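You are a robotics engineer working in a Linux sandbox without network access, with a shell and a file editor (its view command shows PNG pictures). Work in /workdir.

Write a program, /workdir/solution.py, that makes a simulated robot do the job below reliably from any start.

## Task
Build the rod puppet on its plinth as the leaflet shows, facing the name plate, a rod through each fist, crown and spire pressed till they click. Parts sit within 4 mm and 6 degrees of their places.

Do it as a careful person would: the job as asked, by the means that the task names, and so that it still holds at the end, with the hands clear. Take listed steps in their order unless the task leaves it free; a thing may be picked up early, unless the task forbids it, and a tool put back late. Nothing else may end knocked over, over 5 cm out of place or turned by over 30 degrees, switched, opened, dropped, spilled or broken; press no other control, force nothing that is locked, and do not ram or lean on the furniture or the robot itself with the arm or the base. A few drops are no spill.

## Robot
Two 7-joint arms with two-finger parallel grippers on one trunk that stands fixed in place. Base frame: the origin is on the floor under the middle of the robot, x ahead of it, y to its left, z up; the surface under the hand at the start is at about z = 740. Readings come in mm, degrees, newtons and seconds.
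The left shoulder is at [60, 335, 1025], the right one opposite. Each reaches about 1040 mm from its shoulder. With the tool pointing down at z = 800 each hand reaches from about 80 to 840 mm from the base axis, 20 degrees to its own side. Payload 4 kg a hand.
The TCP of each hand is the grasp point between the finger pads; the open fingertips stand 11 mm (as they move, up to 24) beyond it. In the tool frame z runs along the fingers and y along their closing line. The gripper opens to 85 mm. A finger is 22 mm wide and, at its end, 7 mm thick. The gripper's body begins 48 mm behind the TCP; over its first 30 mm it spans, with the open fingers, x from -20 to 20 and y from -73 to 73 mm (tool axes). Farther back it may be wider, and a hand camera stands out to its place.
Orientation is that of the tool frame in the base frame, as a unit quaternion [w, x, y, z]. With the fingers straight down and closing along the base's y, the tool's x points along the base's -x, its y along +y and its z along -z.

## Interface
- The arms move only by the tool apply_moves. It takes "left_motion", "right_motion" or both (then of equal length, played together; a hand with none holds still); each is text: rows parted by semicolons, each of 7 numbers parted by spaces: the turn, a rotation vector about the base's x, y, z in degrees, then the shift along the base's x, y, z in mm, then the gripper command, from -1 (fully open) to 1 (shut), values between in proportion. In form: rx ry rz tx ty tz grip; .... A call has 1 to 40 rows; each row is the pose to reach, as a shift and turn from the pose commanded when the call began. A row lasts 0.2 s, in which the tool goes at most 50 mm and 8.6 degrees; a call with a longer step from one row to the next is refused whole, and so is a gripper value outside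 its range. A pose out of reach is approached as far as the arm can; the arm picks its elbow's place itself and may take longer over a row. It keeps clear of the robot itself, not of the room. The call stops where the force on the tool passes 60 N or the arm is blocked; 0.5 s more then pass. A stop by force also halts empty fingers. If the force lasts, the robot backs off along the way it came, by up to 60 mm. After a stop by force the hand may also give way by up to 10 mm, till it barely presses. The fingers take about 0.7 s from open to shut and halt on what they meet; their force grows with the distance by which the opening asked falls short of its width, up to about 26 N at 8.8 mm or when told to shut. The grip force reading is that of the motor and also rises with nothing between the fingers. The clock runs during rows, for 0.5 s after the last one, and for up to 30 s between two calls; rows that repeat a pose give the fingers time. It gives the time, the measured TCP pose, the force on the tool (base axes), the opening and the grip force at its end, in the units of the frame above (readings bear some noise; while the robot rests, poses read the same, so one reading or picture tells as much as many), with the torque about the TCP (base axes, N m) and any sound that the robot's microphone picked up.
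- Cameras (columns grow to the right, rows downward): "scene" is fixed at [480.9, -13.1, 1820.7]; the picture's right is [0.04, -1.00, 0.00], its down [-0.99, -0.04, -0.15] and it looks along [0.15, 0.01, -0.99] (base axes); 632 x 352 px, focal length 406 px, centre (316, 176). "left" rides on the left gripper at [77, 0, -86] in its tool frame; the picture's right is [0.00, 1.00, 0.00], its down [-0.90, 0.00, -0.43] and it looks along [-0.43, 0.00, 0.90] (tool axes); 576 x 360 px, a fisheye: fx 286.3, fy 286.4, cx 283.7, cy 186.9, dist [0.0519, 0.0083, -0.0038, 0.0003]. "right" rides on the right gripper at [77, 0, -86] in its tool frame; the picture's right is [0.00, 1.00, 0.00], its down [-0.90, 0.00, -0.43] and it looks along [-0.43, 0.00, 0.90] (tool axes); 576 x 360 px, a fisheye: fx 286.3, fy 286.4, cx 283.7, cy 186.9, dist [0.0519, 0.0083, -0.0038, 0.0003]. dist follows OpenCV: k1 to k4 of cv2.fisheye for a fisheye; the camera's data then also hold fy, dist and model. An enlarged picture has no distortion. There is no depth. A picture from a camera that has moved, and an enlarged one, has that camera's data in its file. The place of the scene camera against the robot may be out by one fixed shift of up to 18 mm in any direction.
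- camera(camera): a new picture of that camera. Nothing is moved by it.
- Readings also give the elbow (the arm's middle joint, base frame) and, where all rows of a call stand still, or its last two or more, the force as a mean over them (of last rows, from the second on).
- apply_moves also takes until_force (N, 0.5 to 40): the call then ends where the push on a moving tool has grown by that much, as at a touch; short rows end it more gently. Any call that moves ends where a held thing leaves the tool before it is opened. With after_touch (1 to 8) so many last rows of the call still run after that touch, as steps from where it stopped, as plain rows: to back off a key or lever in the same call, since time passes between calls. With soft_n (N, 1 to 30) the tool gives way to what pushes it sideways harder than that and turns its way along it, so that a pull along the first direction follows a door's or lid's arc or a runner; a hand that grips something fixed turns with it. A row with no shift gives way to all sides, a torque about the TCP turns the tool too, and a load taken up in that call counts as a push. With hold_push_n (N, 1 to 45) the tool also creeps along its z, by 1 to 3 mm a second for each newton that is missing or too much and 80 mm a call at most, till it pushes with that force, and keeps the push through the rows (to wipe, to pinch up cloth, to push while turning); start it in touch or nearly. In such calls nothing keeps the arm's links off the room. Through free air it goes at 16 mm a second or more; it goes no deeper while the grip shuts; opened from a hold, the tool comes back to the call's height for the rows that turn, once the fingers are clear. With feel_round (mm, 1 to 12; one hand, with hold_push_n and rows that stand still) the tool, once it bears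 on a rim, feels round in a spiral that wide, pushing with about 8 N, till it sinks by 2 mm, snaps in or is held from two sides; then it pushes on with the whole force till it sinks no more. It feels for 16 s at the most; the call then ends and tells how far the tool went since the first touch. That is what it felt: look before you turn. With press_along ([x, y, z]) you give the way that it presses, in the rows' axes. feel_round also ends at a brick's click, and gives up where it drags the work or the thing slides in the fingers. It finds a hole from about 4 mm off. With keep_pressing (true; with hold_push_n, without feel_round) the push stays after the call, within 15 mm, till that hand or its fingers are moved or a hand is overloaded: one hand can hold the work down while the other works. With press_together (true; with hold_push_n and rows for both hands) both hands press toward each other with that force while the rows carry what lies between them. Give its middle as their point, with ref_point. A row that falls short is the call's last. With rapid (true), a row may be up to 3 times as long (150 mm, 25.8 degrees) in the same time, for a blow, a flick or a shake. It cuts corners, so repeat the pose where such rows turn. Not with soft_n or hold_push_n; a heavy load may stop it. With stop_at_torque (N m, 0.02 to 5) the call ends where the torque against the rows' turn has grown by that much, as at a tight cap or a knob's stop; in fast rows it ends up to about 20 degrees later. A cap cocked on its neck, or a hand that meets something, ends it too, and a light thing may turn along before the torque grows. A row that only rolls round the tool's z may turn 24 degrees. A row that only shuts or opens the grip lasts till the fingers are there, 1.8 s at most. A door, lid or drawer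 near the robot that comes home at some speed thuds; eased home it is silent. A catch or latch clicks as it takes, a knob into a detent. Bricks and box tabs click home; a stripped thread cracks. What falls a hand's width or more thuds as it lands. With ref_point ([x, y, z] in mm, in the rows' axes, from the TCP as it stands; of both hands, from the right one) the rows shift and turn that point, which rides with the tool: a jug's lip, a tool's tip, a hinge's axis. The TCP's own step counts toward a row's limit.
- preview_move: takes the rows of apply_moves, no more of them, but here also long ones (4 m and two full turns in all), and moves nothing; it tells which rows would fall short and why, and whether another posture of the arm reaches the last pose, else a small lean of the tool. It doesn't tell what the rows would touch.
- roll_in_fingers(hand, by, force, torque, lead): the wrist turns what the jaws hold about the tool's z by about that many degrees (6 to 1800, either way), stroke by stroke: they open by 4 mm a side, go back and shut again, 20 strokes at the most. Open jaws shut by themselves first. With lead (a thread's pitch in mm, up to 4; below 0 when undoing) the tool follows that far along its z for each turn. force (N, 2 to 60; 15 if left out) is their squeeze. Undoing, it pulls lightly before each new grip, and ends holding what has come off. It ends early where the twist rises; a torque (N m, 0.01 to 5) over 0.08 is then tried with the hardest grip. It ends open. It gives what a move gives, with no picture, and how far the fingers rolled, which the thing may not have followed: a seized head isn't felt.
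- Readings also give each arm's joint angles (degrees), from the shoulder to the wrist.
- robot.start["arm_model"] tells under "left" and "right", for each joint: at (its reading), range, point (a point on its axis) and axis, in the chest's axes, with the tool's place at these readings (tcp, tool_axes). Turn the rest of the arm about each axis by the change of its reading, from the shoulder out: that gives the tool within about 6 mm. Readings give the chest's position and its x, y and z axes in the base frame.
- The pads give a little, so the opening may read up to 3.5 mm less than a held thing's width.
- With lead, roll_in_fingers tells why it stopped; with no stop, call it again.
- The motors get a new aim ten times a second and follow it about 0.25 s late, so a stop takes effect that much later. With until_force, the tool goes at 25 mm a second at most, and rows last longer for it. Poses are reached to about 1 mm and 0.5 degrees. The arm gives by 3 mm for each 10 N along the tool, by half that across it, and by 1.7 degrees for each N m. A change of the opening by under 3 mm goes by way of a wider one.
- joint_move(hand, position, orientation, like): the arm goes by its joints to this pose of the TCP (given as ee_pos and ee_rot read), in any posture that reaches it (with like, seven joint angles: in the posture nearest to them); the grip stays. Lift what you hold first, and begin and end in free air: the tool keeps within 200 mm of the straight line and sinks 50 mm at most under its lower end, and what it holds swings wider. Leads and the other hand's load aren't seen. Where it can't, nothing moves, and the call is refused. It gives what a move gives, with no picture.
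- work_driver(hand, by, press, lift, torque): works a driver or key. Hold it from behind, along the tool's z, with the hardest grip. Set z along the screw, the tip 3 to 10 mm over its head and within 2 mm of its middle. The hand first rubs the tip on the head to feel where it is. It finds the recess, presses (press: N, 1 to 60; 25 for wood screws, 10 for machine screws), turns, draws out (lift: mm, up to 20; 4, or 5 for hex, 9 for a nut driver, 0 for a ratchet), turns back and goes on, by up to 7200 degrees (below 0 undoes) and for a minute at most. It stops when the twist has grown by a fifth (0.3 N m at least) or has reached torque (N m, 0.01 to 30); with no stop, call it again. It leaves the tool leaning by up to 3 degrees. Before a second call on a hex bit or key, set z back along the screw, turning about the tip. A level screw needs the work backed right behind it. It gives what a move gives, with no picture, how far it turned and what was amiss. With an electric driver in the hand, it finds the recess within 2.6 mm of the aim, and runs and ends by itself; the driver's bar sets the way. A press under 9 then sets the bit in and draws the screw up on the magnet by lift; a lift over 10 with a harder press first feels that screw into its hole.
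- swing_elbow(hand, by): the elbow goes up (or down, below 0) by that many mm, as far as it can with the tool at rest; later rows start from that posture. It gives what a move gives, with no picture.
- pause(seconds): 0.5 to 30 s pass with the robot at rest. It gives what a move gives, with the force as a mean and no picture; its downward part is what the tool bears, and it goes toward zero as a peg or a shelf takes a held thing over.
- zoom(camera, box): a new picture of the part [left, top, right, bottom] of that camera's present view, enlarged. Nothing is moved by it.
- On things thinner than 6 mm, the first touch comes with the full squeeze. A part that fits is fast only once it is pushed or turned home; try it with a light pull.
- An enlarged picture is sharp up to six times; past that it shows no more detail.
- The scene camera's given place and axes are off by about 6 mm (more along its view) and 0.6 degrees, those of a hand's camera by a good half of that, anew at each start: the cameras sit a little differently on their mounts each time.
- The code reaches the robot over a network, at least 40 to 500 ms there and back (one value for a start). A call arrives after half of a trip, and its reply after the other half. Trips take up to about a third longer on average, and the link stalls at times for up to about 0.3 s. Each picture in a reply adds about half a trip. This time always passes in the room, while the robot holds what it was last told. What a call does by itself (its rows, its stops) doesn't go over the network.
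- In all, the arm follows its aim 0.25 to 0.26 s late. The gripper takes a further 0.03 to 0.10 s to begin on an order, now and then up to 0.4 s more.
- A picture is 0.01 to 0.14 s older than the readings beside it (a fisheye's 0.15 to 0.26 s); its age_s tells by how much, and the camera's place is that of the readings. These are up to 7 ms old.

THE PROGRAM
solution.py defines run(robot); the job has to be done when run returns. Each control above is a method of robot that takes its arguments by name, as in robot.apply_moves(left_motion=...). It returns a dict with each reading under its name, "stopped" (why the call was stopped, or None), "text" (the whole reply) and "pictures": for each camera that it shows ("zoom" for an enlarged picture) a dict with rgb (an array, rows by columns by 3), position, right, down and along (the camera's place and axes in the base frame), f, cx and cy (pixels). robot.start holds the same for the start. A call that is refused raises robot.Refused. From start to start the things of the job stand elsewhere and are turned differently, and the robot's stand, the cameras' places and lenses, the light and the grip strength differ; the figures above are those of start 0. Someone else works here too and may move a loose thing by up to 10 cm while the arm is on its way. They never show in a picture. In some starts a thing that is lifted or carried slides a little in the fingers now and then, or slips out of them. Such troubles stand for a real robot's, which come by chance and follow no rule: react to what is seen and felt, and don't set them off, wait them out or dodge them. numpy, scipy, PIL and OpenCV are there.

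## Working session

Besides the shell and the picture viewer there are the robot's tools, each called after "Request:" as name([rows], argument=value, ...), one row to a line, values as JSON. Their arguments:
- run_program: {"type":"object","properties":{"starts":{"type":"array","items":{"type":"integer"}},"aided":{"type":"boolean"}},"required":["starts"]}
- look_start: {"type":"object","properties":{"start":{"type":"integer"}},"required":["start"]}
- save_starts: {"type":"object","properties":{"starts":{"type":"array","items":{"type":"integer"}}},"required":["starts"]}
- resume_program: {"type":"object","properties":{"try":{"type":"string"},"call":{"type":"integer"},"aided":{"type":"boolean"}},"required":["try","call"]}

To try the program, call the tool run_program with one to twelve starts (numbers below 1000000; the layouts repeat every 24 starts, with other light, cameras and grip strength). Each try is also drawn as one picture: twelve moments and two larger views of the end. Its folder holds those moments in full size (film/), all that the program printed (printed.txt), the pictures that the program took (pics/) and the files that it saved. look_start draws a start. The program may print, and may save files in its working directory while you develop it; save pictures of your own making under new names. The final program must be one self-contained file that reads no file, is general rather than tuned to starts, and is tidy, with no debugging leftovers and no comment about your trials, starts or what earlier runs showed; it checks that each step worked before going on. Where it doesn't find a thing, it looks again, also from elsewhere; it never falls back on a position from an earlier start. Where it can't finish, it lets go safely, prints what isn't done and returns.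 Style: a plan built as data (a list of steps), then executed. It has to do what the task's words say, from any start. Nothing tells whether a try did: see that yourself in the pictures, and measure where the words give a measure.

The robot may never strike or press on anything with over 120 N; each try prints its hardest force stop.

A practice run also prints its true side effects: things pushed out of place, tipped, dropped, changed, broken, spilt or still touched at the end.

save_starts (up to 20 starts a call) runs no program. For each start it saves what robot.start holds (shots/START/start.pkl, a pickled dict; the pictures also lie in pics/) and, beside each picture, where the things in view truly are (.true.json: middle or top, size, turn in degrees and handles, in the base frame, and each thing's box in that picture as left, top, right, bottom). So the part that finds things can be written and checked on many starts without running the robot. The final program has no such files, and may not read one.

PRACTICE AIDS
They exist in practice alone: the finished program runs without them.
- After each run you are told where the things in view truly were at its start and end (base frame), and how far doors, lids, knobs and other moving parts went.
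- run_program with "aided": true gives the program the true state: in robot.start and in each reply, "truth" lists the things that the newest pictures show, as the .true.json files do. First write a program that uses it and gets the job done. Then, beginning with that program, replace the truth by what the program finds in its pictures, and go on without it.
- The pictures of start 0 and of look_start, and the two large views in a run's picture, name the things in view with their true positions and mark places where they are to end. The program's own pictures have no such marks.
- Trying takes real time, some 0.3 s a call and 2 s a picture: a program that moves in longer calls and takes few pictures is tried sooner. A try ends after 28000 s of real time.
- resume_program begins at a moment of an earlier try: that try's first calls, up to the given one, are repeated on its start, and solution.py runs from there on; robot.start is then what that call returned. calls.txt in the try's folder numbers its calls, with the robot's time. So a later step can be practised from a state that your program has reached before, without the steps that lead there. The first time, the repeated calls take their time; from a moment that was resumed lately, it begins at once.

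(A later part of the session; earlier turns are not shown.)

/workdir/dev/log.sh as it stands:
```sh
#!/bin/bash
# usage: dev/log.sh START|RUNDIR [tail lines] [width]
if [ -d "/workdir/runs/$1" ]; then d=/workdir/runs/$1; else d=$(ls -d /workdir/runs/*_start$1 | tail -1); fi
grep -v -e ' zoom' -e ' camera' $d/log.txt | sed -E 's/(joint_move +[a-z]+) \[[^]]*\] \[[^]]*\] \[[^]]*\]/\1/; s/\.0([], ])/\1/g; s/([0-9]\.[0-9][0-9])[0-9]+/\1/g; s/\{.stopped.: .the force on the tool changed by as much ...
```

Request:
run_program(starts=[9,2,8,11,23,0], aided=true)

```text
start 9: the program ran to its end; ended at 1887 s after 1012 calls; force stops 0; side effects: none; picture: runs/017_start9/film.png
truly, at the start (base frame, mm): puppet plinth middle [710.0, -63.0, 755.0], turned -100.0 degrees; centre rod middle [819.0, 116.0, 872.0], turned -103.0 degrees; carved skirt middle [608.0, 113.0, 787.0], turned -87.0 degrees; carved belt middle [514.0, -41.0, 747.0], turned -121.0 degrees; painted torso middle [785.0, 273.0, 790.0], turned -103.0 degrees; gilt back wing middle [853.0, 262.0, 799.0], turned -103.0 degrees; gilt collar middle [578.0, 297.0, 746.0], turned 46.0 degrees; white-faced head middle [746.0, 175.0, 793.0], turned -103.0 degrees; upper arm middle [760.0, -448.0, 795.0], turned -111.0 degrees; forearm middle [743.0, -286.0, 776.0], turned -111.0 degrees; hand rod middle [828.0, -319.0, 860.0], turned -111.0 degrees; upper arm middle [685.0, -419.0, 795.0], turned -111.0 degrees; forearm middle [721.0, -342.0, 776.0], turned -111.0 degrees; hand rod middle [805.0, -379.0, 860.0], turned -111.0 degrees; gilt crown middle [483.0, -125.0, 760.0], turned 54.0 degrees; crown spire middle [547.0, -341.0, 756.0], turned 126.0 degrees
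truly, at the end (base frame, mm): puppet plinth middle [710.0, -63.0, 755.0], turned -100.0 degrees; centre rod middle [726.0, -62.0, 882.0], turned -133.0 degrees; carved skirt middle [726.0, -62.0, 817.0], turned -99.0 degrees; carved belt middle [726.0, -62.0, 872.0], turned -30.0 degrees; painted torso middle [736.0, -64.0, 909.0], turned -100.0 degrees; gilt back wing middle [755.0, -67.0, 958.0], turned -100.0 degrees; gilt collar middle [726.0, -63.0, 944.0], turned -56.0 degrees; white-faced head middle [540.0, 35.0, 762.0], turned -108.0 degrees; upper arm middle [735.0, -13.0, 915.0], turned 79.0 degrees; forearm middle [685.0, -127.0, 897.0], turned -100.0 degrees; hand rod middle [690.0, 17.0, 848.0], turned -86.0 degrees; upper arm middle [717.0, -111.0, 915.0], turned -100.0 degrees; forearm middle [711.0, 12.0, 898.0], turned -101.0 degrees; hand rod middle [664.0, -124.0, 848.0], turned -77.0 degrees; gilt crown middle [483.0, -125.0, 760.0], turned 54.0 degrees; crown spire middle [547.0, -341.0, 756.0], turned 126.0 degrees
right upper arm: the right upper arm sticks above its seat
left hand rod: the left hand rod sticks above its seat
head: the centre rod can't be made out
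head: the centre rod can't be made out
head: neither hand can fit the head as it is held
Stopped, as the head couldn't be fitted.  Not done: head, crown, spire

start 2: the program ran to its end; ended at 163 s after 71 calls; force stops 0; side effects: pup rod is still touched; picture: runs/017_start2/film.png
truly, at the start (base frame, mm): puppet plinth middle [712.0, -63.0, 755.0], turned -108.0 degrees; centre rod middle [864.0, 149.0, 872.0], turned -98.0 degrees; carved skirt middle [549.0, 151.0, 787.0], turned -64.0 degrees; carved belt middle [629.0, 78.0, 747.0], turned 94.0 degrees; painted torso middle [814.0, 302.0, 790.0], turned -98.0 degrees; gilt back wing middle [884.0, 298.0, 799.0], turned -98.0 degrees; gilt collar middle [679.0, 393.0, 746.0], turned 24.0 degrees; white-faced head middle [786.0, 200.0, 793.0], turned -98.0 degrees; upper arm middle [691.0, -384.0, 795.0], turned -97.0 degrees; forearm middle [636.0, -231.0, 776.0], turned -97.0 degrees; hand rod middle [727.0, -242.0, 860.0], turned -97.0 degrees; upper arm middle [612.0, -373.0, 795.0], turned -97.0 degrees; forearm middle [629.0, -290.0, 776.0], turned -97.0 degrees; hand rod middle [719.0, -307.0, 860.0], turned -97.0 degrees; gilt crown middle [551.0, -154.0, 760.0], turned 132.0 degrees; crown spire middle [481.0, -245.0, 756.0], turned -55.0 degrees
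truly, at the end (base frame, mm): puppet plinth middle [712.0, -63.0, 755.0], turned -108.0 degrees; centre rod middle [864.0, 148.0, 937.0], turned -98.0 degrees; carved skirt middle [549.0, 151.0, 787.0], turned -64.0 degrees; carved belt middle [629.0, 78.0, 747.0], turned 94.0 degrees; painted torso middle [815.0, 301.0, 790.0], turned -98.0 degrees; gilt back wing middle [884.0, 297.0, 799.0], turned -98.0 degrees; gilt collar middle [679.0, 393.0, 746.0], turned 24.0 degrees; white-faced head middle [786.0, 199.0, 793.0], turned -98.0 degrees; upper arm middle [691.0, -384.0, 795.0], turned -97.0 degrees; forearm middle [636.0, -231.0, 776.0], turned -97.0 degrees; hand rod middle [727.0, -242.0, 860.0], turned -97.0 degrees; upper arm middle [612.0, -373.0, 795.0], turned -97.0 degrees; forearm middle [629.0, -290.0, 776.0], turned -97.0 degrees; hand rod middle [719.0, -307.0, 860.0], turned -97.0 degrees; gilt crown middle [551.0, -154.0, 760.0], turned 132.0 degrees; crown spire middle [481.0, -245.0, 756.0], turned -55.0 degrees
centre rod: the left hand finds no clear way
centre rod: the left hand finds no clear way
centre rod: the left hand finds no clear way
Stopped, as the centre rod couldn't be fitted.  Not done: centre rod, skirt, belt, torso, wing, collar, left upper arm, right upper arm, left forearm, right forearm, left hand rod, right hand rod, head, crown, spire

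start 8: the program ran to its end; ended at 1027 s after 519 calls; force stops 0; side effects: pup upper0 is still touched; picture: runs/017_start8/film.png
truly, at the start (base frame, mm): puppet plinth middle [702.0, -53.0, 755.0], turned -99.0 degrees; centre rod middle [813.0, 137.0, 872.0], turned -97.0 degrees; carved skirt middle [570.0, 100.0, 787.0], turned -107.0 degrees; carved belt middle [652.0, 403.0, 747.0], turned 148.0 degrees; painted torso middle [762.0, 289.0, 790.0], turned -97.0 degrees; gilt back wing middle [831.0, 286.0, 799.0], turned -97.0 degrees; gilt collar middle [618.0, 306.0, 746.0], turned 91.0 degrees; white-faced head middle [735.0, 186.0, 793.0], turned -97.0 degrees; upper arm middle [649.0, -444.0, 795.0], turned -122.0 degrees; forearm middle [664.0, -282.0, 776.0], turned -122.0 degrees; hand rod middle [741.0, -331.0, 860.0], turned -122.0 degrees; upper arm middle [581.0, -401.0, 795.0], turned -122.0 degrees; forearm middle [631.0, -333.0, 776.0], turned -122.0 degrees; hand rod middle [706.0, -386.0, 860.0], turned -122.0 degrees; gilt crown middle [504.0, -153.0, 760.0], turned -76.0 degrees; crown spire middle [481.0, -333.0, 756.0], turned 87.0 degrees
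truly, at the end (base frame, mm): puppet plinth middle [702.0, -53.0, 755.0], turned -99.0 degrees; centre rod middle [716.0, -55.0, 857.0], turned -111.0 degrees; carved skirt middle [716.0, -56.0, 817.0], turned -77.0 degrees; carved belt middle [716.0, -55.0, 872.0], turned 152.0 degrees; painted torso middle [726.0, -57.0, 909.0], turned -100.0 degrees; gilt back wing middle [745.0, -60.0, 958.0], turned -102.0 degrees; gilt collar middle [715.0, -55.0, 944.0], turned 4.0 degrees; white-faced head middle [736.0, 189.0, 793.0], turned -98.0 degrees; upper arm middle [522.0, 110.0, 990.0], turned 23.0 degrees; forearm middle [664.0, -281.0, 776.0], turned -122.0 degrees; hand rod middle [741.0, -329.0, 860.0], turned -122.0 degrees; upper arm middle [707.0, -104.0, 915.0], turned -100.0 degrees; forearm middle [632.0, -332.0, 776.0], turned -122.0 degrees; hand rod middle [706.0, -385.0, 860.0], turned -122.0 degrees; gilt crown middle [504.0, -153.0, 760.0], turned -76.0 degrees; crown spire middle [481.0, -333.0, 756.0], turned 87.0 degrees
right upper arm: the left hand finds no clear way
right upper arm: the left hand finds no clear way
right upper arm: the left hand finds no clear way
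Stopped, as the right upper arm couldn't be fitted.  Not done: right upper arm, left forearm, right forearm, left hand rod, right hand rod, head, crown, spire

start 11: the program ran to its end; ended at 588 s after 307 calls; force stops 0; side effects: pup rod is still touched; picture: runs/017_start11/film.png
truly, at the start (base frame, mm): puppet plinth middle [687.0, -115.0, 755.0], turned -96.0 degrees; centre rod middle [803.0, 99.0, 872.0], turned -103.0 degrees; carved skirt middle [534.0, -234.0, 787.0], turned -180.0 degrees; carved belt middle [555.0, 68.0, 747.0], turned -159.0 degrees; painted torso middle [769.0, 256.0, 790.0], turned -103.0 degrees; gilt back wing middle [837.0, 245.0, 799.0], turned -103.0 degrees; gilt collar middle [624.0, 324.0, 746.0], turned 18.0 degrees; white-faced head middle [731.0, 157.0, 793.0], turned -103.0 degrees; upper arm middle [728.0, -460.0, 795.0], turned -73.0 degrees; forearm middle [615.0, -344.0, 776.0], turned -73.0 degrees; hand rod middle [702.0, -317.0, 860.0], turned -73.0 degrees; upper arm middle [652.0, -484.0, 795.0], turned -73.0 degrees; forearm middle [632.0, -402.0, 776.0], turned -73.0 degrees; hand rod middle [721.0, -379.0, 860.0], turned -73.0 degrees; gilt crown middle [526.0, -18.0, 760.0], turned 142.0 degrees; crown spire middle [480.0, -363.0, 756.0], turned -48.0 degrees
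truly, at the end (base frame, mm): puppet plinth middle [687.0, -115.0, 755.0], turned -96.0 degrees; centre rod middle [672.0, -115.0, 919.0], turned -128.0 degrees; carved skirt middle [534.0, -234.0, 787.0], turned -180.0 degrees; carved belt middle [555.0, 68.0, 747.0], turned -159.0 degrees; painted torso middle [769.0, 256.0, 790.0], turned -102.0 degrees; gilt back wing middle [838.0, 246.0, 799.0], turned -102.0 degrees; gilt collar middle [624.0, 324.0, 746.0], turned 18.0 degrees; white-faced head middle [733.0, 156.0, 793.0], turned -102.0 degrees; upper arm middle [728.0, -460.0, 795.0], turned -73.0 degrees; forearm middle [615.0, -344.0, 776.0], turned -73.0 degrees; hand rod middle [702.0, -317.0, 860.0], turned -73.0 degrees; upper arm middle [652.0, -484.0, 795.0], turned -73.0 degrees; forearm middle [632.0, -402.0, 776.0], turned -73.0 degrees; hand rod middle [721.0, -379.0, 860.0], turned -73.0 degrees; gilt crown middle [526.0, -18.0, 760.0], turned 142.0 degrees; crown spire middle [480.0, -363.0, 756.0], turned -48.0 degrees
centre rod: the centre rod doesn't go into the plinth
centre rod: the centre rod doesn't go into the plinth
centre rod: the centre rod doesn't go into the plinth
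Stopped, as the centre rod couldn't be fitted.  Not done: centre rod, skirt, belt, torso, wing, collar, left upper arm, right upper arm, left forearm, right forearm, left hand rod, right hand rod, head, crown, spire

start 23: the program ran to its end; ended at 758 s after 315 calls; force stops 0; side effects: pup wing is still touched; picture: runs/017_start23/film.png
truly, at the start (base frame, mm): puppet plinth middle [702.0, -53.0, 755.0], turned -99.0 degrees; centre rod middle [845.0, 115.0, 872.0], turned -77.0 degrees; carved skirt middle [688.0, 388.0, 787.0], turned 127.0 degrees; carved belt middle [622.0, 337.0, 747.0], turned -72.0 degrees; painted torso middle [745.0, 240.0, 790.0], turned -77.0 degrees; gilt back wing middle [811.0, 261.0, 799.0], turned -77.0 degrees; gilt collar middle [527.0, 101.0, 746.0], turned 28.0 degrees; white-faced head middle [754.0, 135.0, 793.0], turned -77.0 degrees; upper arm middle [684.0, -402.0, 795.0], turned -99.0 degrees; forearm middle [634.0, -247.0, 776.0], turned -99.0 degrees; hand rod middle [724.0, -262.0, 860.0], turned -99.0 degrees; upper arm middle [605.0, -389.0, 795.0], turned -99.0 degrees; forearm middle [624.0, -307.0, 776.0], turned -99.0 degrees; hand rod middle [714.0, -326.0, 860.0], turned -99.0 degrees; gilt crown middle [485.0, -86.0, 760.0], turned 146.0 degrees; crown spire middle [469.0, -191.0, 756.0], turned -80.0 degrees
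truly, at the end (base frame, mm): puppet plinth middle [702.0, -53.0, 755.0], turned -99.0 degrees; centre rod middle [716.0, -55.0, 857.0], turned -103.0 degrees; carved skirt middle [715.0, -54.0, 817.0], turned 111.0 degrees; carved belt middle [716.0, -54.0, 872.0], turned -81.0 degrees; painted torso middle [727.0, -56.0, 909.0], turned -99.0 degrees; gilt back wing middle [559.0, -18.0, 1136.0], turned -95.0 degrees; gilt collar middle [527.0, 101.0, 746.0], turned 28.0 degrees; white-faced head middle [753.0, 135.0, 793.0], turned -77.0 degrees; upper arm middle [684.0, -402.0, 795.0], turned -99.0 degrees; forearm middle [634.0, -247.0, 776.0], turned -99.0 degrees; hand rod middle [724.0, -262.0, 860.0], turned -99.0 degrees; upper arm middle [605.0, -389.0, 795.0], turned -99.0 degrees; forearm middle [624.0, -307.0, 776.0], turned -99.0 degrees; hand rod middle [714.0, -326.0, 860.0], turned -99.0 degrees; gilt crown middle [485.0, -86.0, 760.0], turned 146.0 degrees; crown spire middle [469.0, -191.0, 756.0], turned -80.0 degrees
wing: the right hand finds no clear way
wing: the right hand finds no clear way
wing: the right hand finds no clear way
Stopped, as the wing couldn't be fitted.  Not done: wing, collar, left upper arm, right upper arm, left forearm, right forearm, left hand rod, right hand rod, head, crown, spire

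start 0: the program ran to its end; ended at 588 s after 304 calls; force stops 0; side effects: pup rod is still touched; picture: runs/017_start0/film.png
truly, at the start (base frame, mm): puppet plinth middle [740.0, -94.0, 755.0], turned -99.0 degrees; centre rod middle [861.0, 64.0, 872.0], turned -102.0 degrees; carved skirt middle [606.0, 44.0, 787.0], turned 106.0 degrees; carved belt middle [757.0, 372.0, 747.0], turned 163.0 degrees; painted torso middle [825.0, 220.0, 790.0], turned -102.0 degrees; gilt back wing middle [894.0, 210.0, 799.0], turned -102.0 degrees; gilt collar middle [539.0, -61.0, 746.0], turned -123.0 degrees; white-faced head middle [788.0, 121.0, 793.0], turned -102.0 degrees; upper arm middle [680.0, -445.0, 795.0], turned -79.0 degrees; forearm middle [578.0, -318.0, 776.0], turned -79.0 degrees; hand rod middle [668.0, -300.0, 860.0], turned -79.0 degrees; upper arm middle [614.0, -481.0, 768.0], turned 160.0 degrees; forearm middle [590.0, -377.0, 776.0], turned -78.0 degrees; hand rod middle [680.0, -364.0, 860.0], turned -79.0 degrees; gilt crown middle [521.0, -162.0, 760.0], turned 137.0 degrees; crown spire middle [597.0, -156.0, 756.0], turned 161.0 degrees
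truly, at the end (base frame, mm): puppet plinth middle [740.0, -94.0, 755.0], turned -99.0 degrees; centre rod middle [729.0, -93.0, 920.0], turned -83.0 degrees; carved skirt middle [606.0, 44.0, 787.0], turned 106.0 degrees; carved belt middle [757.0, 372.0, 747.0], turned 163.0 degrees; painted torso middle [825.0, 220.0, 790.0], turned -103.0 degrees; gilt back wing middle [893.0, 210.0, 799.0], turned -103.0 degrees; gilt collar middle [539.0, -61.0, 746.0], turned -123.0 degrees; white-faced head middle [788.0, 121.0, 793.0], turned -103.0 degrees; upper arm middle [680.0, -445.0, 795.0], turned -79.0 degrees; forearm middle [578.0, -318.0, 776.0], turned -79.0 degrees; hand rod middle [668.0, -300.0, 860.0], turned -79.0 degrees; upper arm middle [614.0, -481.0, 768.0], turned 160.0 degrees; forearm middle [590.0, -377.0, 776.0], turned -78.0 degrees; hand rod middle [680.0, -364.0, 860.0], turned -79.0 degrees; gilt crown middle [521.0, -162.0, 760.0], turned 137.0 degrees; crown spire middle [597.0, -156.0, 756.0], turned 161.0 degrees
centre rod: the centre rod doesn't go into the plinth
centre rod: the centre rod doesn't go into the plinth
centre rod: the centre rod doesn't go into the plinth
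Stopped, as the centre rod couldn't be fitted.  Not done: centre rod, skirt, belt, torso, wing, collar, left upper arm, right upper arm, left forearm, right forearm, left hand rod, right hand rod, head, crown, spire
```

View /workdir/runs/017_start9/film.png

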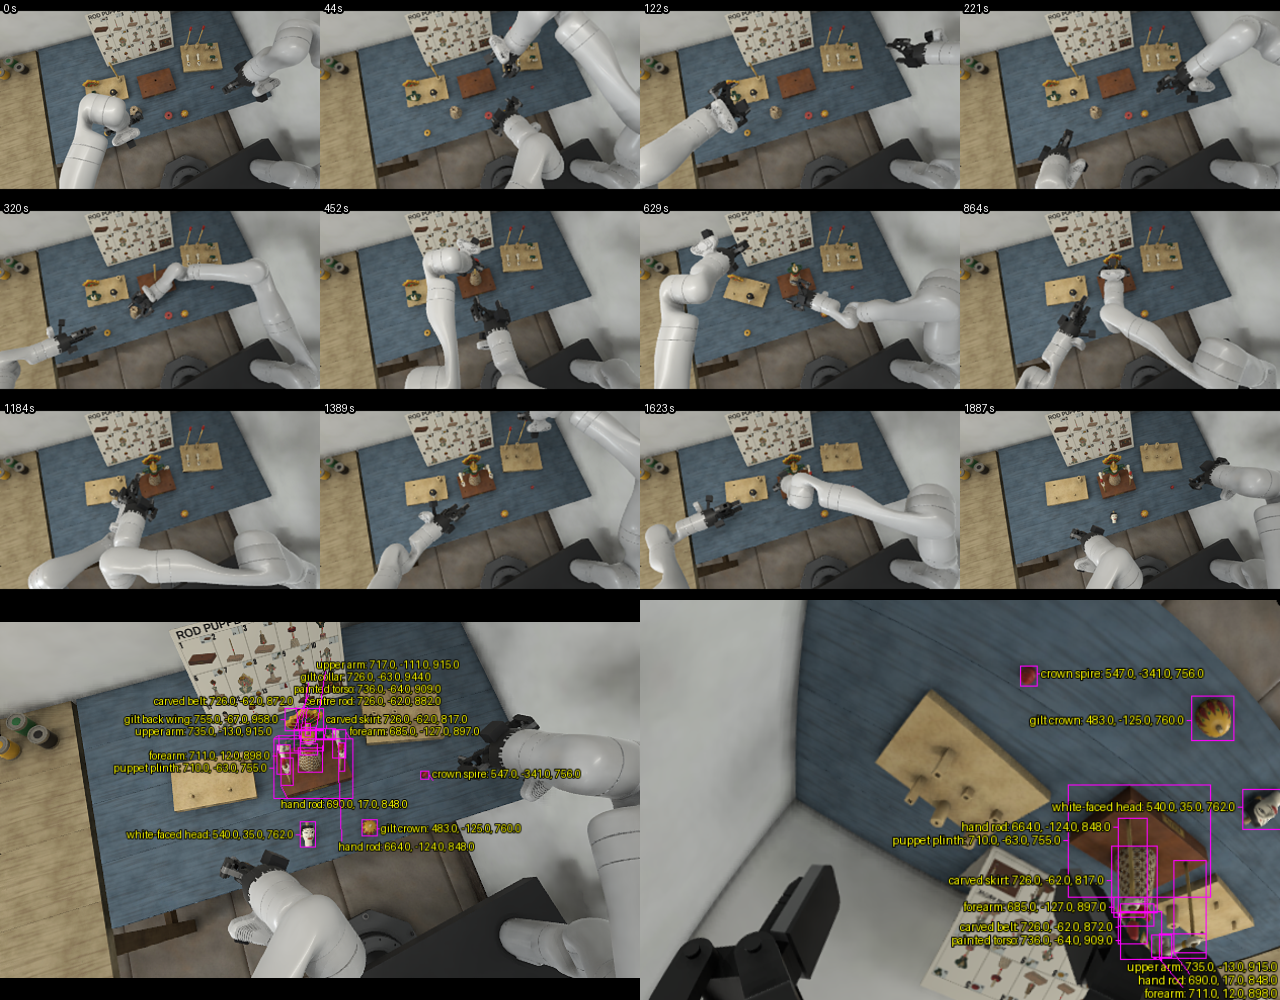

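```bash
cd /workdir; for s in 9 2 8 11 23 0; do echo "-- $s"; grep -e '=====' runs/017_start$s/log.txt | cut -c6-; done
```

```text
-- 9
===== 0 centre rod  call 0 sim 0 real 0 cpu 1 mem 95
===== 1 skirt  call 123 sim 277 real 365 cpu 93 mem 426
===== 2 belt  call 173 sim 390 real 493 cpu 132 mem 426
===== 3 torso  call 225 sim 485 real 618 cpu 154 mem 426
===== 4 wing  call 277 sim 585 real 734 cpu 177 mem 426
===== 5 collar  call 388 sim 779 real 922 cpu 221 mem 426
===== 6 left upper arm  call 444 sim 875 real 1028 cpu 245 mem 448
===== 7 right upper arm  call 488 sim 955 real 1125 cpu 267 mem 448
===== 8 left forearm  call 629 sim 1191 real 1478 cpu 329 mem 448
===== 9 right forearm  call 675 sim 1261 real 1568 cpu 345 mem 448
===== 10 left hand rod  call 716 sim 1323 real 1637 cpu 357 mem 448
===== 11 right hand rod  call 817 sim 1526 real 1917 cpu 430 mem 448
===== 12 head  call 879 sim 1631 real 2058 cpu 454 mem 448
===== end call 1012 sim 1887 real 2287 cpu 499 mem 448
-- 2
===== 0 centre rod  call 0 sim 0 real 0 cpu 1 mem 95
===== end call 71 sim 163 real 253 cpu 76 mem 416
-- 8
===== 0 centre rod  call 0 sim 0 real 0 cpu 1 mem 95
===== 1 skirt  call 127 sim 268 real 342 cpu 79 mem 429
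===== 2 belt  call 177 sim 376 real 468 cpu 119 mem 429
===== 3 torso  call 228 sim 465 real 587 cpu 137 mem 429
===== 4 wing  call 294 sim 578 real 726 cpu 170 mem 429
===== 5 collar  call 378 sim 724 real 863 cpu 196 mem 429
===== 6 left upper arm  call 433 sim 808 real 957 cpu 219 mem 445
===== 7 right upper arm  call 477 sim 893 real 1056 cpu 245 mem 445
===== end call 519 sim 1027 real 1206 cpu 281 mem 445
-- 11
===== 0 centre rod  call 0 sim 0 real 0 cpu 1 mem 95
===== end call 307 sim 588 real 693 cpu 146 mem 426
-- 23
===== 0 centre rod  call 0 sim 0 real 0 cpu 1 mem 95
===== 1 skirt  call 131 sim 303 real 361 cpu 83 mem 429
===== 2 belt  call 182 sim 420 real 482 cpu 115 mem 429
===== 3 torso  call 233 sim 520 real 616 cpu 137 mem 429
===== 4 wing  call 282 sim 622 real 719 cpu 162 mem 429
===== end call 315 sim 758 real 873 cpu 235 mem 429
-- 0
===== 0 centre rod  call 0 sim 0 real 0 cpu 1 mem 94
===== end call 304 sim 588 real 675 cpu 133 mem 431
```

```bash
cd /workdir; dev/log.sh 9 2000 170 | awk '/===== 4 /,/===== 7 /' | grep -v -e ' pause' -e ' jm ' | cut -c1-170
```

```text
 # ===== 4 wing call 277 sim 585 real 734 cpu 177 mem 426
 # > pickings wing
 # !! pickings NoWay no hand can pick up the wing
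 # > make_room wing
 # > slide_tray body tray
 # > watch right
 # look 20: body tray m=0.95 L=1563 d=[1.5 0.1 -0.7] r=[-0.1 0.1 -0.1] 
 # grasp at [88. 36. 59.] z=[-0.25 0.43 -0.87] y=[0.87 0.5 -0. ] w=26.0; world z=[0.48 0.14 -0.86]
 # > grip left body tray
288 607s mv L 6r -0.1 0.1 -0.1 13.6 3.8 -22.1 0.2 -> [792.8,109.2,835.2] [0.2,-0.4,-0.4] 36.2 
289 610s mv L 8r 0 0 0 15.4 4.6 -27.7 0.2 5 -> [807.2,113.9,807.5] [-0.3,0.2,-0.3] 36.2 
290 612s mv L 6r 0 0 0 4.8 0.3 -6.5 0.2 5 -> [812.6,114.5,800.8] [-0.6,-0.4,-0.2] 36.2 
291 613s mv L 2r 0 0 0 0 0 0 1 -> [812.6,114.1,800.9] [0.2,0.4,-0.8] 25.8 
292 617s mv L 17r 0 -0.2 -27.9 -47.5 3.6 0.4 1 15 -> [765.9,117.4,801.1] [0,1.2,-0.8] 25.8 
293 618s mv L 3r 0 0 0 0 0 0 0.2 -> [765.5,117.4,802] [-0.5,-0.3,0.1] 35.9 
294 620s mv L 7r 0 0 0 -12.4 2.5 21.6 0.2 8 -> [753.4,119.2,822.5] [-0.2,-0.4,-0.4] 35.9 
295 622s mv L 4r 0 0 0 -19.8 4 34.5 0.2 -> [733.9,122.5,857.8] [0.2,-0.5,0.1] 35.9 
 # < make_room cpu 4
 # > pickings wing
 # > watch left
299 626s mv L 2r 0 0 0 0 0 0 -1 -> [734.1,122.4,857.7] [-0.3,0.2,-0.6] 85.3 
 # look 21: wing m=0.90 L=658 d=[-1.1 -0.6 -0.5] r=[-0.7 0.2 0.2] E=[0.6 -0.6 0.9] yaw+1 tilt 0/0
 # grasp at [18. -0. 83.] z=[-0.87 0. -0.5 ] y=[-0. 1. -0.] w=8.0; world z=[0.57 0.64 -0.51]
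 # > grip right wing
310 645s mv R 6r -0.7 0.2 0.2 13.7 16.3 -12.3 0.6 -> [837.6,189,862.7] [-0.5,0,0.6] 18.3 
311 647s mv R 8r 0 0 0 18.3 20.6 -16.2 0.6 5 -> [855.1,208,848.4] [-0.5,0.8,-0.7] 18.3 
312 649s mv R 6r 0 0 0 4.6 6.2 -5 0.6 5 -> [859.2,214.9,843.9] [0.3,-0.4,0.5] 18.3 
313 650s mv R 2r 0 0 0 0 0 0 1 -> [859.3,214.8,844] [-0.2,0,-0.4] 8 
314 654s mv R 12r 0 0 0 0 0 65 1 -> [859.3,214.5,907.9] [1.3,0,-0.3] 8 
 # > fit_part wing right
 # > watch left
 # > enter wing right torso
 # > sight wing right torso
 # SLID [-0.1 -1.7 -0.1] 0 deg
 # look 22: wing m=0.77 L=889 d=[-0.1 0.8 0.2] r=[-0.8 -0.1 0. ] E=[0.3 -1.1 1. ] yaw0 tilt 1/0
 # look 22: torso m=0.78 L=773 d=[-0.2 -1.4 -1.4] r=[-0.5 -0.3 -1.5] E=[0.3 -0.9 0.6] yaw-2 tilt 1/0
 # < sight cpu 10
 # doubt 0.46
324 677s mv R 10r 0.1 -0.1 -1.4 -0.9 -0.8 -26.4 1 4 -> [750.2,-88.9,1028.4] [1.4,0.8,-0.4] 8 
 # > sight wing right torso
 # look 23: wing m=0.77 L=896 d=[-0.2 -0.4 -0.4] r=[-0.1 0.1 0.1] E=[0.3 -1.1 0.9] yaw+0 tilt 1/0
 # look 23: torso m=0.80 L=913 d=[-0.3 1.2 0.2] r=[0. -0. 0.4] E=[0. 0.3 0.8] yaw-1 tilt 1/0
 # doubt 0.31
330 683s mv R 4r 0.2 -0.1 0.5 -0.6 2.2 -6 1 4 -> [749,-86.6,1022.6] [-0.1,-0.1,0.7] 8 
 # > sight wing right torso
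 # look 24: wing m=0.73 L=893 d=[0.1 -0.2 -0.1] r=[-0.2 -0.2 -0.1] E=[-0.1 -2. 0.2] yaw+1 tilt 1/0
 # look 24: torso m=0.79 L=867 d=[-0.1 0. 0. ] r=[-0.1 -0.1 -0. ] E=[-0. 0.3 0.9] yaw-1 tilt 1/0
 # doubt 0.32
336 688s mv R 2r 0.3 -0.1 0.1 0.5 0.2 -0.3 1 4 -> [750.4,-86.3,1022.2] [0.4,-0.1,-0.1] 8 
337 690s mv R 4r -0.2 0.2 0.1 -0.9 -0.2 -2.8 1 4 -> [749.1,-86.7,1019] [-0.4,-0.3,-0.8] 8 
339 694s mv R 13r -0.3 -0.1 -0.5 0.5 0.1 -7.8 1 4 -> [750,-86.1,1016.3] [-0.1,0.1,0.6] 8 {'stopped': "stopped in row 12 (right hand): the force on the tool changed by as 
341 697s mv R 5r 0.2 0.1 0 -0.4 -0.4 6.1 1 -> [748.6,-85.7,1022.5] [-0.4,-0.2,0.1] 8 
 # > sight wing right torso
 # SLID [-0.1 0.3 -0.4] 1 deg
 # look 25: wing m=0.73 L=898 d=[-0. -0.3 0.3] r=[-0.8 -0.1 0. ] E=[0.4 -2. 0.5] yaw+1 tilt 1/0
 # look 25: torso m=0.78 L=881 d=[-0.5 0.3 -0.2] r=[0.1 -0. -0.9] E=[-0.6 0.7 0.7] yaw-1 tilt 1/0
 # < sight cpu 9
 # doubt 0.32
 # > watch left
 # > sight wing right torso
 # look 26: wing m=0.78 L=1754 d=[-0.1 0.8 0.3] r=[1.4 0. 0. ] E=[0.3 -1.2 1. ] yaw+1 tilt 1/0
 # look 26: torso m=0.79 L=1734 d=[0. -0.9 -0.2] r=[0.5 -0.1 1.8] E=[-0.5 -0.2 0.6] yaw+1 tilt 0/0
 # < sight cpu 5
 # doubt 0.12
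354 723s mv R 3r -0.6 -0.2 0.9 0.6 -2.1 -0.2 1 4 -> [749.8,-88.4,1022.4] [0.8,0,-0.6] 8 
355 725s mv R 5r -0.5 -0.2 0.2 -0.6 0.6 -3.3 1 4 -> [748.9,-88,1018.4] [0.1,-0.2,0.3] 8 
357 729s mv R 12r 0.1 0.1 0.2 0.4 0.2 -7.4 1 4 -> [748.8,-87.5,1012.2] [0.6,0.2,0.4] 8 
 # < enter cpu 29
358 733s mv R 20r 0.1 0 0.1 0.7 -0.1 -13.1 1 4 -> [750.2,-87.8,1002.6] [1.1,0.3,1.5] 8 {'stopped': "stopped in row 19 (right hand): the force on the tool changed by as mu
359 735s mv R 3r 0 0 0 0 0 0 0.6 -> [750.2,-87.8,1002.6] [-0.3,0.5,-0.5] 17.8 
360 737s mv R 7r 0 0 0 -3.7 -21.2 12.8 0.6 8 -> [746.6,-108.7,1016.2] [-0.4,-0.7,0.1] 17.8 
361 738s mv R 4r 0 0 0 -5.9 -33.9 20.4 0.6 -> [739.8,-142.9,1035.7] [0.1,0.5,-0.3] 17.8 
 # < fit_part cpu 30
 # > check wing
 # look 27: wing m=0.85 L=1393 d=[0.7 -0.9 0.4] r=[0.7 1.5 -0. ] E=[-0.5 -1.6 1.5] yaw0 tilt 1/1
 # look 27: torso m=0.82 L=1471 d=[0.7 -0.1 0.3] r=[0.4 0.9 0.9] E=[0.2 -0.4 0.9] yaw+1 tilt 1/1
 # > slide_tray body tray
 # > watch right
367 745s mv R 2r 0 0 0 0 0 0 -1 -> [739.8,-142.8,1035.5] [-0.2,-0.4,0.4] 85.3 
 # look 28: body tray m=0.72 L=1922 d=[-1. -0.3 -0.7] r=[0. -0.2 0.2] 
 # grasp at [88. 36. 59.] z=[-0.25 0.43 -0.87] y=[-0.87 -0.5 0. ] w=26.0; world z=[0.5 -0.1 -0.86]
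 # > grip left body tray
378 763s mv L 6r 0 -0.2 0.2 11.4 -3 -22.5 0.2 -> [745.4,121.6,834] [0.1,0.2,-0.3] 36.6 
379 766s mv L 9r 0 0 0 15.9 -3.1 -27.6 0.2 5 -> [761.2,118.4,806] [1,0,-0.6] 36.6 
380 768s mv L 5r 0 0 0 3.5 -1.3 -6 0.2 5 -> [764.4,116.9,801.4] [0.1,1.1,-0.1] 36.6 
381 769s mv L 2r 0 0 0 0 0 0 1 -> [764.4,117,801.6] [-0.1,0.9,0.4] 25.7 
382 773s mv L 17r -0.2 0 28.2 46 -3.1 0.8 1 15 -> [809.6,113.4,801.5] [-0.5,0.3,-0.3] 25.7 
383 774s mv L 3r 0 0 0 0 0 0 0.2 -> [809.6,113.4,801.5] [-0.8,0.1,0.8] 35.9 
384 776s mv L 7r 0 0 0 -12.1 -3.6 21.6 0.2 8 -> [798.1,110.8,822.9] [0.4,0.3,-0.6] 35.9 
385 778s mv L 4r 0 0 0 -19.3 -5.8 34.5 0.2 -> [779.4,103.8,857.7] [-0.1,0.8,-0.3] 35.9 
 # < slide_tray cpu 4
 # ===== 5 collar call 388 sim 779 real 922 cpu 221 mem 426
389 782s mv L 2r 0 0 0 0 0 0 -1 -> [779.1,103.8,858.2] [0.2,0.9,-0.2] 84.9 
 # > pickings collar
 # > watch left
 # look 29: collar m=0.77 L=343 d=[1. 0.5 0. ] r=[-0.7 0.5 -0.4] E=[0.2 -0.5 0.4] tilt 1/0
 # grasp at [-12. -3. 23.] z=[0.84 0.22 -0.5 ] y=[0.26 -0.97 -0. ] w=33.6; world z=[0.07 0.86 -0.51]
 # > grip right collar
400 802s mv R 6r -0.7 0.5 -0.4 2.6 22.6 -11.8 0 -> [575.5,248.7,784.7] [-0.1,-0.6,-0.6] 43.7 
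401 804s mv R 8r 0 0 0 2.1 27.5 -16.3 0 5 -> [577.7,277.4,768.9] [0,0.3,0.1] 43.7 
402 806s mv R 6r 0 0 0 -0.4 6.8 -4.5 0 5 -> [576.2,284.4,763.4] [0.3,0,-0.4] 43.7 
403 807s mv R 2r 0 0 0 0 0 0 1 -> [576.9,284.9,764.7] [0,-0.5,1.9] 33.7 
404 810s mv R 12r 0 0 0 0 0 65 1 -> [576.4,285.7,828.4] [-0.8,-0.2,0.2] 33.7 
 # > fit_part collar right
 # > watch left
 # > enter collar right centre rod
 # > sight collar right centre rod
 # look 30: collar m=0.69 L=459 d=[0.5 1. 1.4] r=[1.3 -1. 2.4] E=[0.4 0.6 1.7] tilt 1/0
 # look 30: centre rod m=0.95 L=125 d=[-0.2 0.4 -0.2] r=[0.3 0.3 0. ] E=[0.4 0. 1.3] tilt 1/0
 # < sight cpu 8
 # doubt 1.53
418 838s mv R 10r -1 1 0 1.4 -0.9 -25.8 1 4 -> [714.9,-60.7,1005.8] [-0.5,-0.3,-1.2] 33.7 
 # > sight collar right centre rod
 # look 31: collar m=0.72 L=466 d=[0.2 -0.1 -0.3] r=[-0.2 -0.1 0.3] E=[-0.1 0.5 1.6] tilt 0/1
 # look 31: centre rod m=0.91 L=58 d=[-0. 0. 0.] r=[-0.1 -0.1 0. ] E=[0.4 0.1 1.3] tilt 1/0
 # doubt 2.17
 # > watch left
 # > sight collar right centre rod
 # look 32: collar m=0.78 L=975 d=[-0.3 -0.8 -0.5] r=[-0.2 0.2 -1.8] E=[-0.4 -0.3 1. ] tilt 0/1
 # look 32: centre rod m=0.92 L=213 d=[-0.3 -0. -0.1] r=[0.4 0.1 -0. ] E=[0.1 0. 1.2] tilt 1/0
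 # doubt 0.37
431 858s mv R 5r 0.1 0.1 0 -0.4 -0.1 -7.3 1 4 -> [714,-61.1,998.6] [0.3,0.1,0.1] 33.7 
432 859s mv R 5r 0.1 0.1 0 0.5 0.3 -3.2 1 4 -> [714.1,-61.2,995.4] [0.1,-0.8,-1] 33.7 
434 864s mv R 12r 0.1 0.1 0 0.4 0.2 -7 1 4 -> [714.5,-60,987.9] [-0.1,-0.4,-0.1] 33.7 
 # < enter cpu 14
435 865s mv R 6r -0.1 -0.4 0 -2 0.4 -17.5 1 4 -> [712.2,-59.6,970.9] [0.4,0.2,0.8] 33.7 
436 869s mv R 18r 0 0 0 0.3 0 -11.5 1 4 -> [713.1,-59.6,963.4] [-0.7,-0.6,1] 33.7 {'stopped': "stopped in row 17 (right hand): the force on the tool changed by as much as
437 871s mv R 3r 0 0 0 0 0 0 0 -> [713.7,-60.2,963.3] [0.5,0,-0.1] 43.9 
438 873s mv R 7r 0 0 0 -19.5 9.3 12.5 0 8 -> [693.1,-50.6,976.4] [-0.2,0,0.7] 43.9 
439 874s mv R 4r 0 0 0 -31.2 14.9 20.1 0 -> [663.6,-37.1,996.6] [-0.6,-0.1,0.2] 43.9 
 # < fit_part cpu 16
 # > check collar
 # look 33: collar m=0.85 L=541 d=[0.1 -0.2 0.3] r=[0.3 0.7 -0.2] E=[-0.1 0.6 1. ] tilt 1/1
 # look 33: centre rod m=0.81 L=130 d=[-0.6 0.2 -0.2] r=[-0.3 -0.2 -0. ] E=[-0.5 0.2 1.1] tilt 1/0
 # ===== 6 left upper arm call 444 sim 875 real 1028 cpu 245 mem 448
445 880s mv R 2r 0 0 0 0 0 0 -1 -> [663.9,-37.2,996.4] [0.4,0.3,-0.6] 85.1 
 # > pickings left upper arm
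 # < pickings cpu 6
 # > watch left
 # look 34: left upper arm m=0.90 L=499 d=[-0.9 0.3 -0.1] r=[2.5 -0.8 0.9] E=[-0.1 1.3 2.6] yaw+0 tilt 4/3
 # grasp at [49. 0. -20.] z=[-0.26 -0. -0.97] y=[-0. -1. 0.] w=17.0; world z=[0.11 0.3 -0.95]
 # > grip right left upper arm
457 905s mv R 6r 2.5 -0.8 0.9 1.8 5 -25.8 0.4 -> [670.6,-452.9,829.7] [0.4,-0.6,0.4] 26.6 
458 907s mv R 8r 0 0 0 3.6 9.5 -30.3 0.4 5 -> [675.5,-444.6,800] [0.8,-0.3,-0.5] 26.6 
459 909s mv R 5r 0 0 0 0 2.4 -7.5 0.4 5 -> [674.6,-443.1,793.2] [0.1,-0.5,0.4] 26.6 
460 910s mv R 2r 0 0 0 0 0 0 1 -> [674.6,-443.1,793.2] [-0.3,-0.3,0.1] 17 
461 913s mv R 12r 0 0 0 0 0 65 1 -> [674.3,-442.2,858.9] [0.2,-0.2,1.1] 17 
 # > fit_part left upper arm right
 # > watch left
 # > enter left upper arm right torso
 # > sight left upper arm right torso
 # SLID [-0.3 -0.1 -1.8] 2 deg
 # look 35: left upper arm m=0.84 L=913 d=[-0.2 0.1 0. ] r=[0. 0.2 -0.1] E=[-0.5 1.2 0.5] yaw0 tilt 1/1
 # look 35: torso m=0.88 L=639 d=[-0.1 1.4 -0.3] r=[-0.4 -0.2 -1.2] E=[0.1 1. 0.6] yaw+0 tilt 0/1
 # < sight cpu 7
 # doubt 0.23
470 933s mv R 10r 1.1 0.1 0.5 0.9 0.3 -25.3 1 4 -> [710.3,-140.9,941.4] [-0.1,-0.1,0] 17 
 # > sight left upper arm right torso
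 # look 36: left upper arm m=0.81 L=911 d=[-0.1 -0.1 0.2] r=[0.2 -0.2 -0.1] E=[-0.3 1.2 1.3] yaw-1 tilt 0/0
 # look 36: torso m=0.83 L=695 d=[-0.2 0.2 0.2] r=[0. 0.1 -0.2] E=[-0.2 1.2 0.8] yaw+0 tilt 0/1
 # doubt 0.19
476 939s mv R 5r -0.2 0.3 -0.2 0 -0.4 -7.2 1 4 -> [710.6,-142.3,934.5] [0.1,0.5,0.2] 17 
477 940s mv R 5r 0.3 0.1 0 -0.2 1 -3 1 4 -> [711.1,-141.5,931.6] [0.6,0.2,-0.6] 17 
479 945s mv R 14r 0 -0.2 0.3 -0.8 0.1 -8.4 1 4 -> [710.3,-140.6,922.9] [-0.6,-0.4,-0.8] 17 
 # < enter cpu 9
480 949s mv R 18r -0.2 -0.2 0.8 1 -0.9 -11.4 1 4 -> [710.4,-141.9,912.4] [0.8,0,1.6] 17 
481 951s mv R 3r 0 0 0 0 0 0 0.4 -> [711,-141.7,911.8] [1,0.3,0.5] 26.8 
482 953s mv R 7r 0 0 0 -0.9 -6.7 24.1 0.4 8 -> [710.4,-148.8,934.4] [-0.5,0.1,-0.1] 26.8 
483 954s mv R 4r 0 0 0 -1.5 -10.7 38.5 0.4 -> [708,-160.3,974.3] [-0.1,0,0.5] 26.8 
 # < fit_part cpu 10
 # > check left upper arm
 # look 37: left upper arm m=0.91 L=1047 d=[0.2 1.9 1.9] r=[2.6 -1.1 -1.4] E=[-0.5 0.1 0.9] yaw0 tilt 3/3
 # look 37: torso m=0.80 L=774 d=[-0.1 0.8 -0.3] r=[0.1 -0.4 0. ] E=[-0.2 0. 0.5] yaw+0 tilt 0/0
 # ===== 7 right upper arm call 488 sim 955 real 1125 cpu 267 mem 448
```

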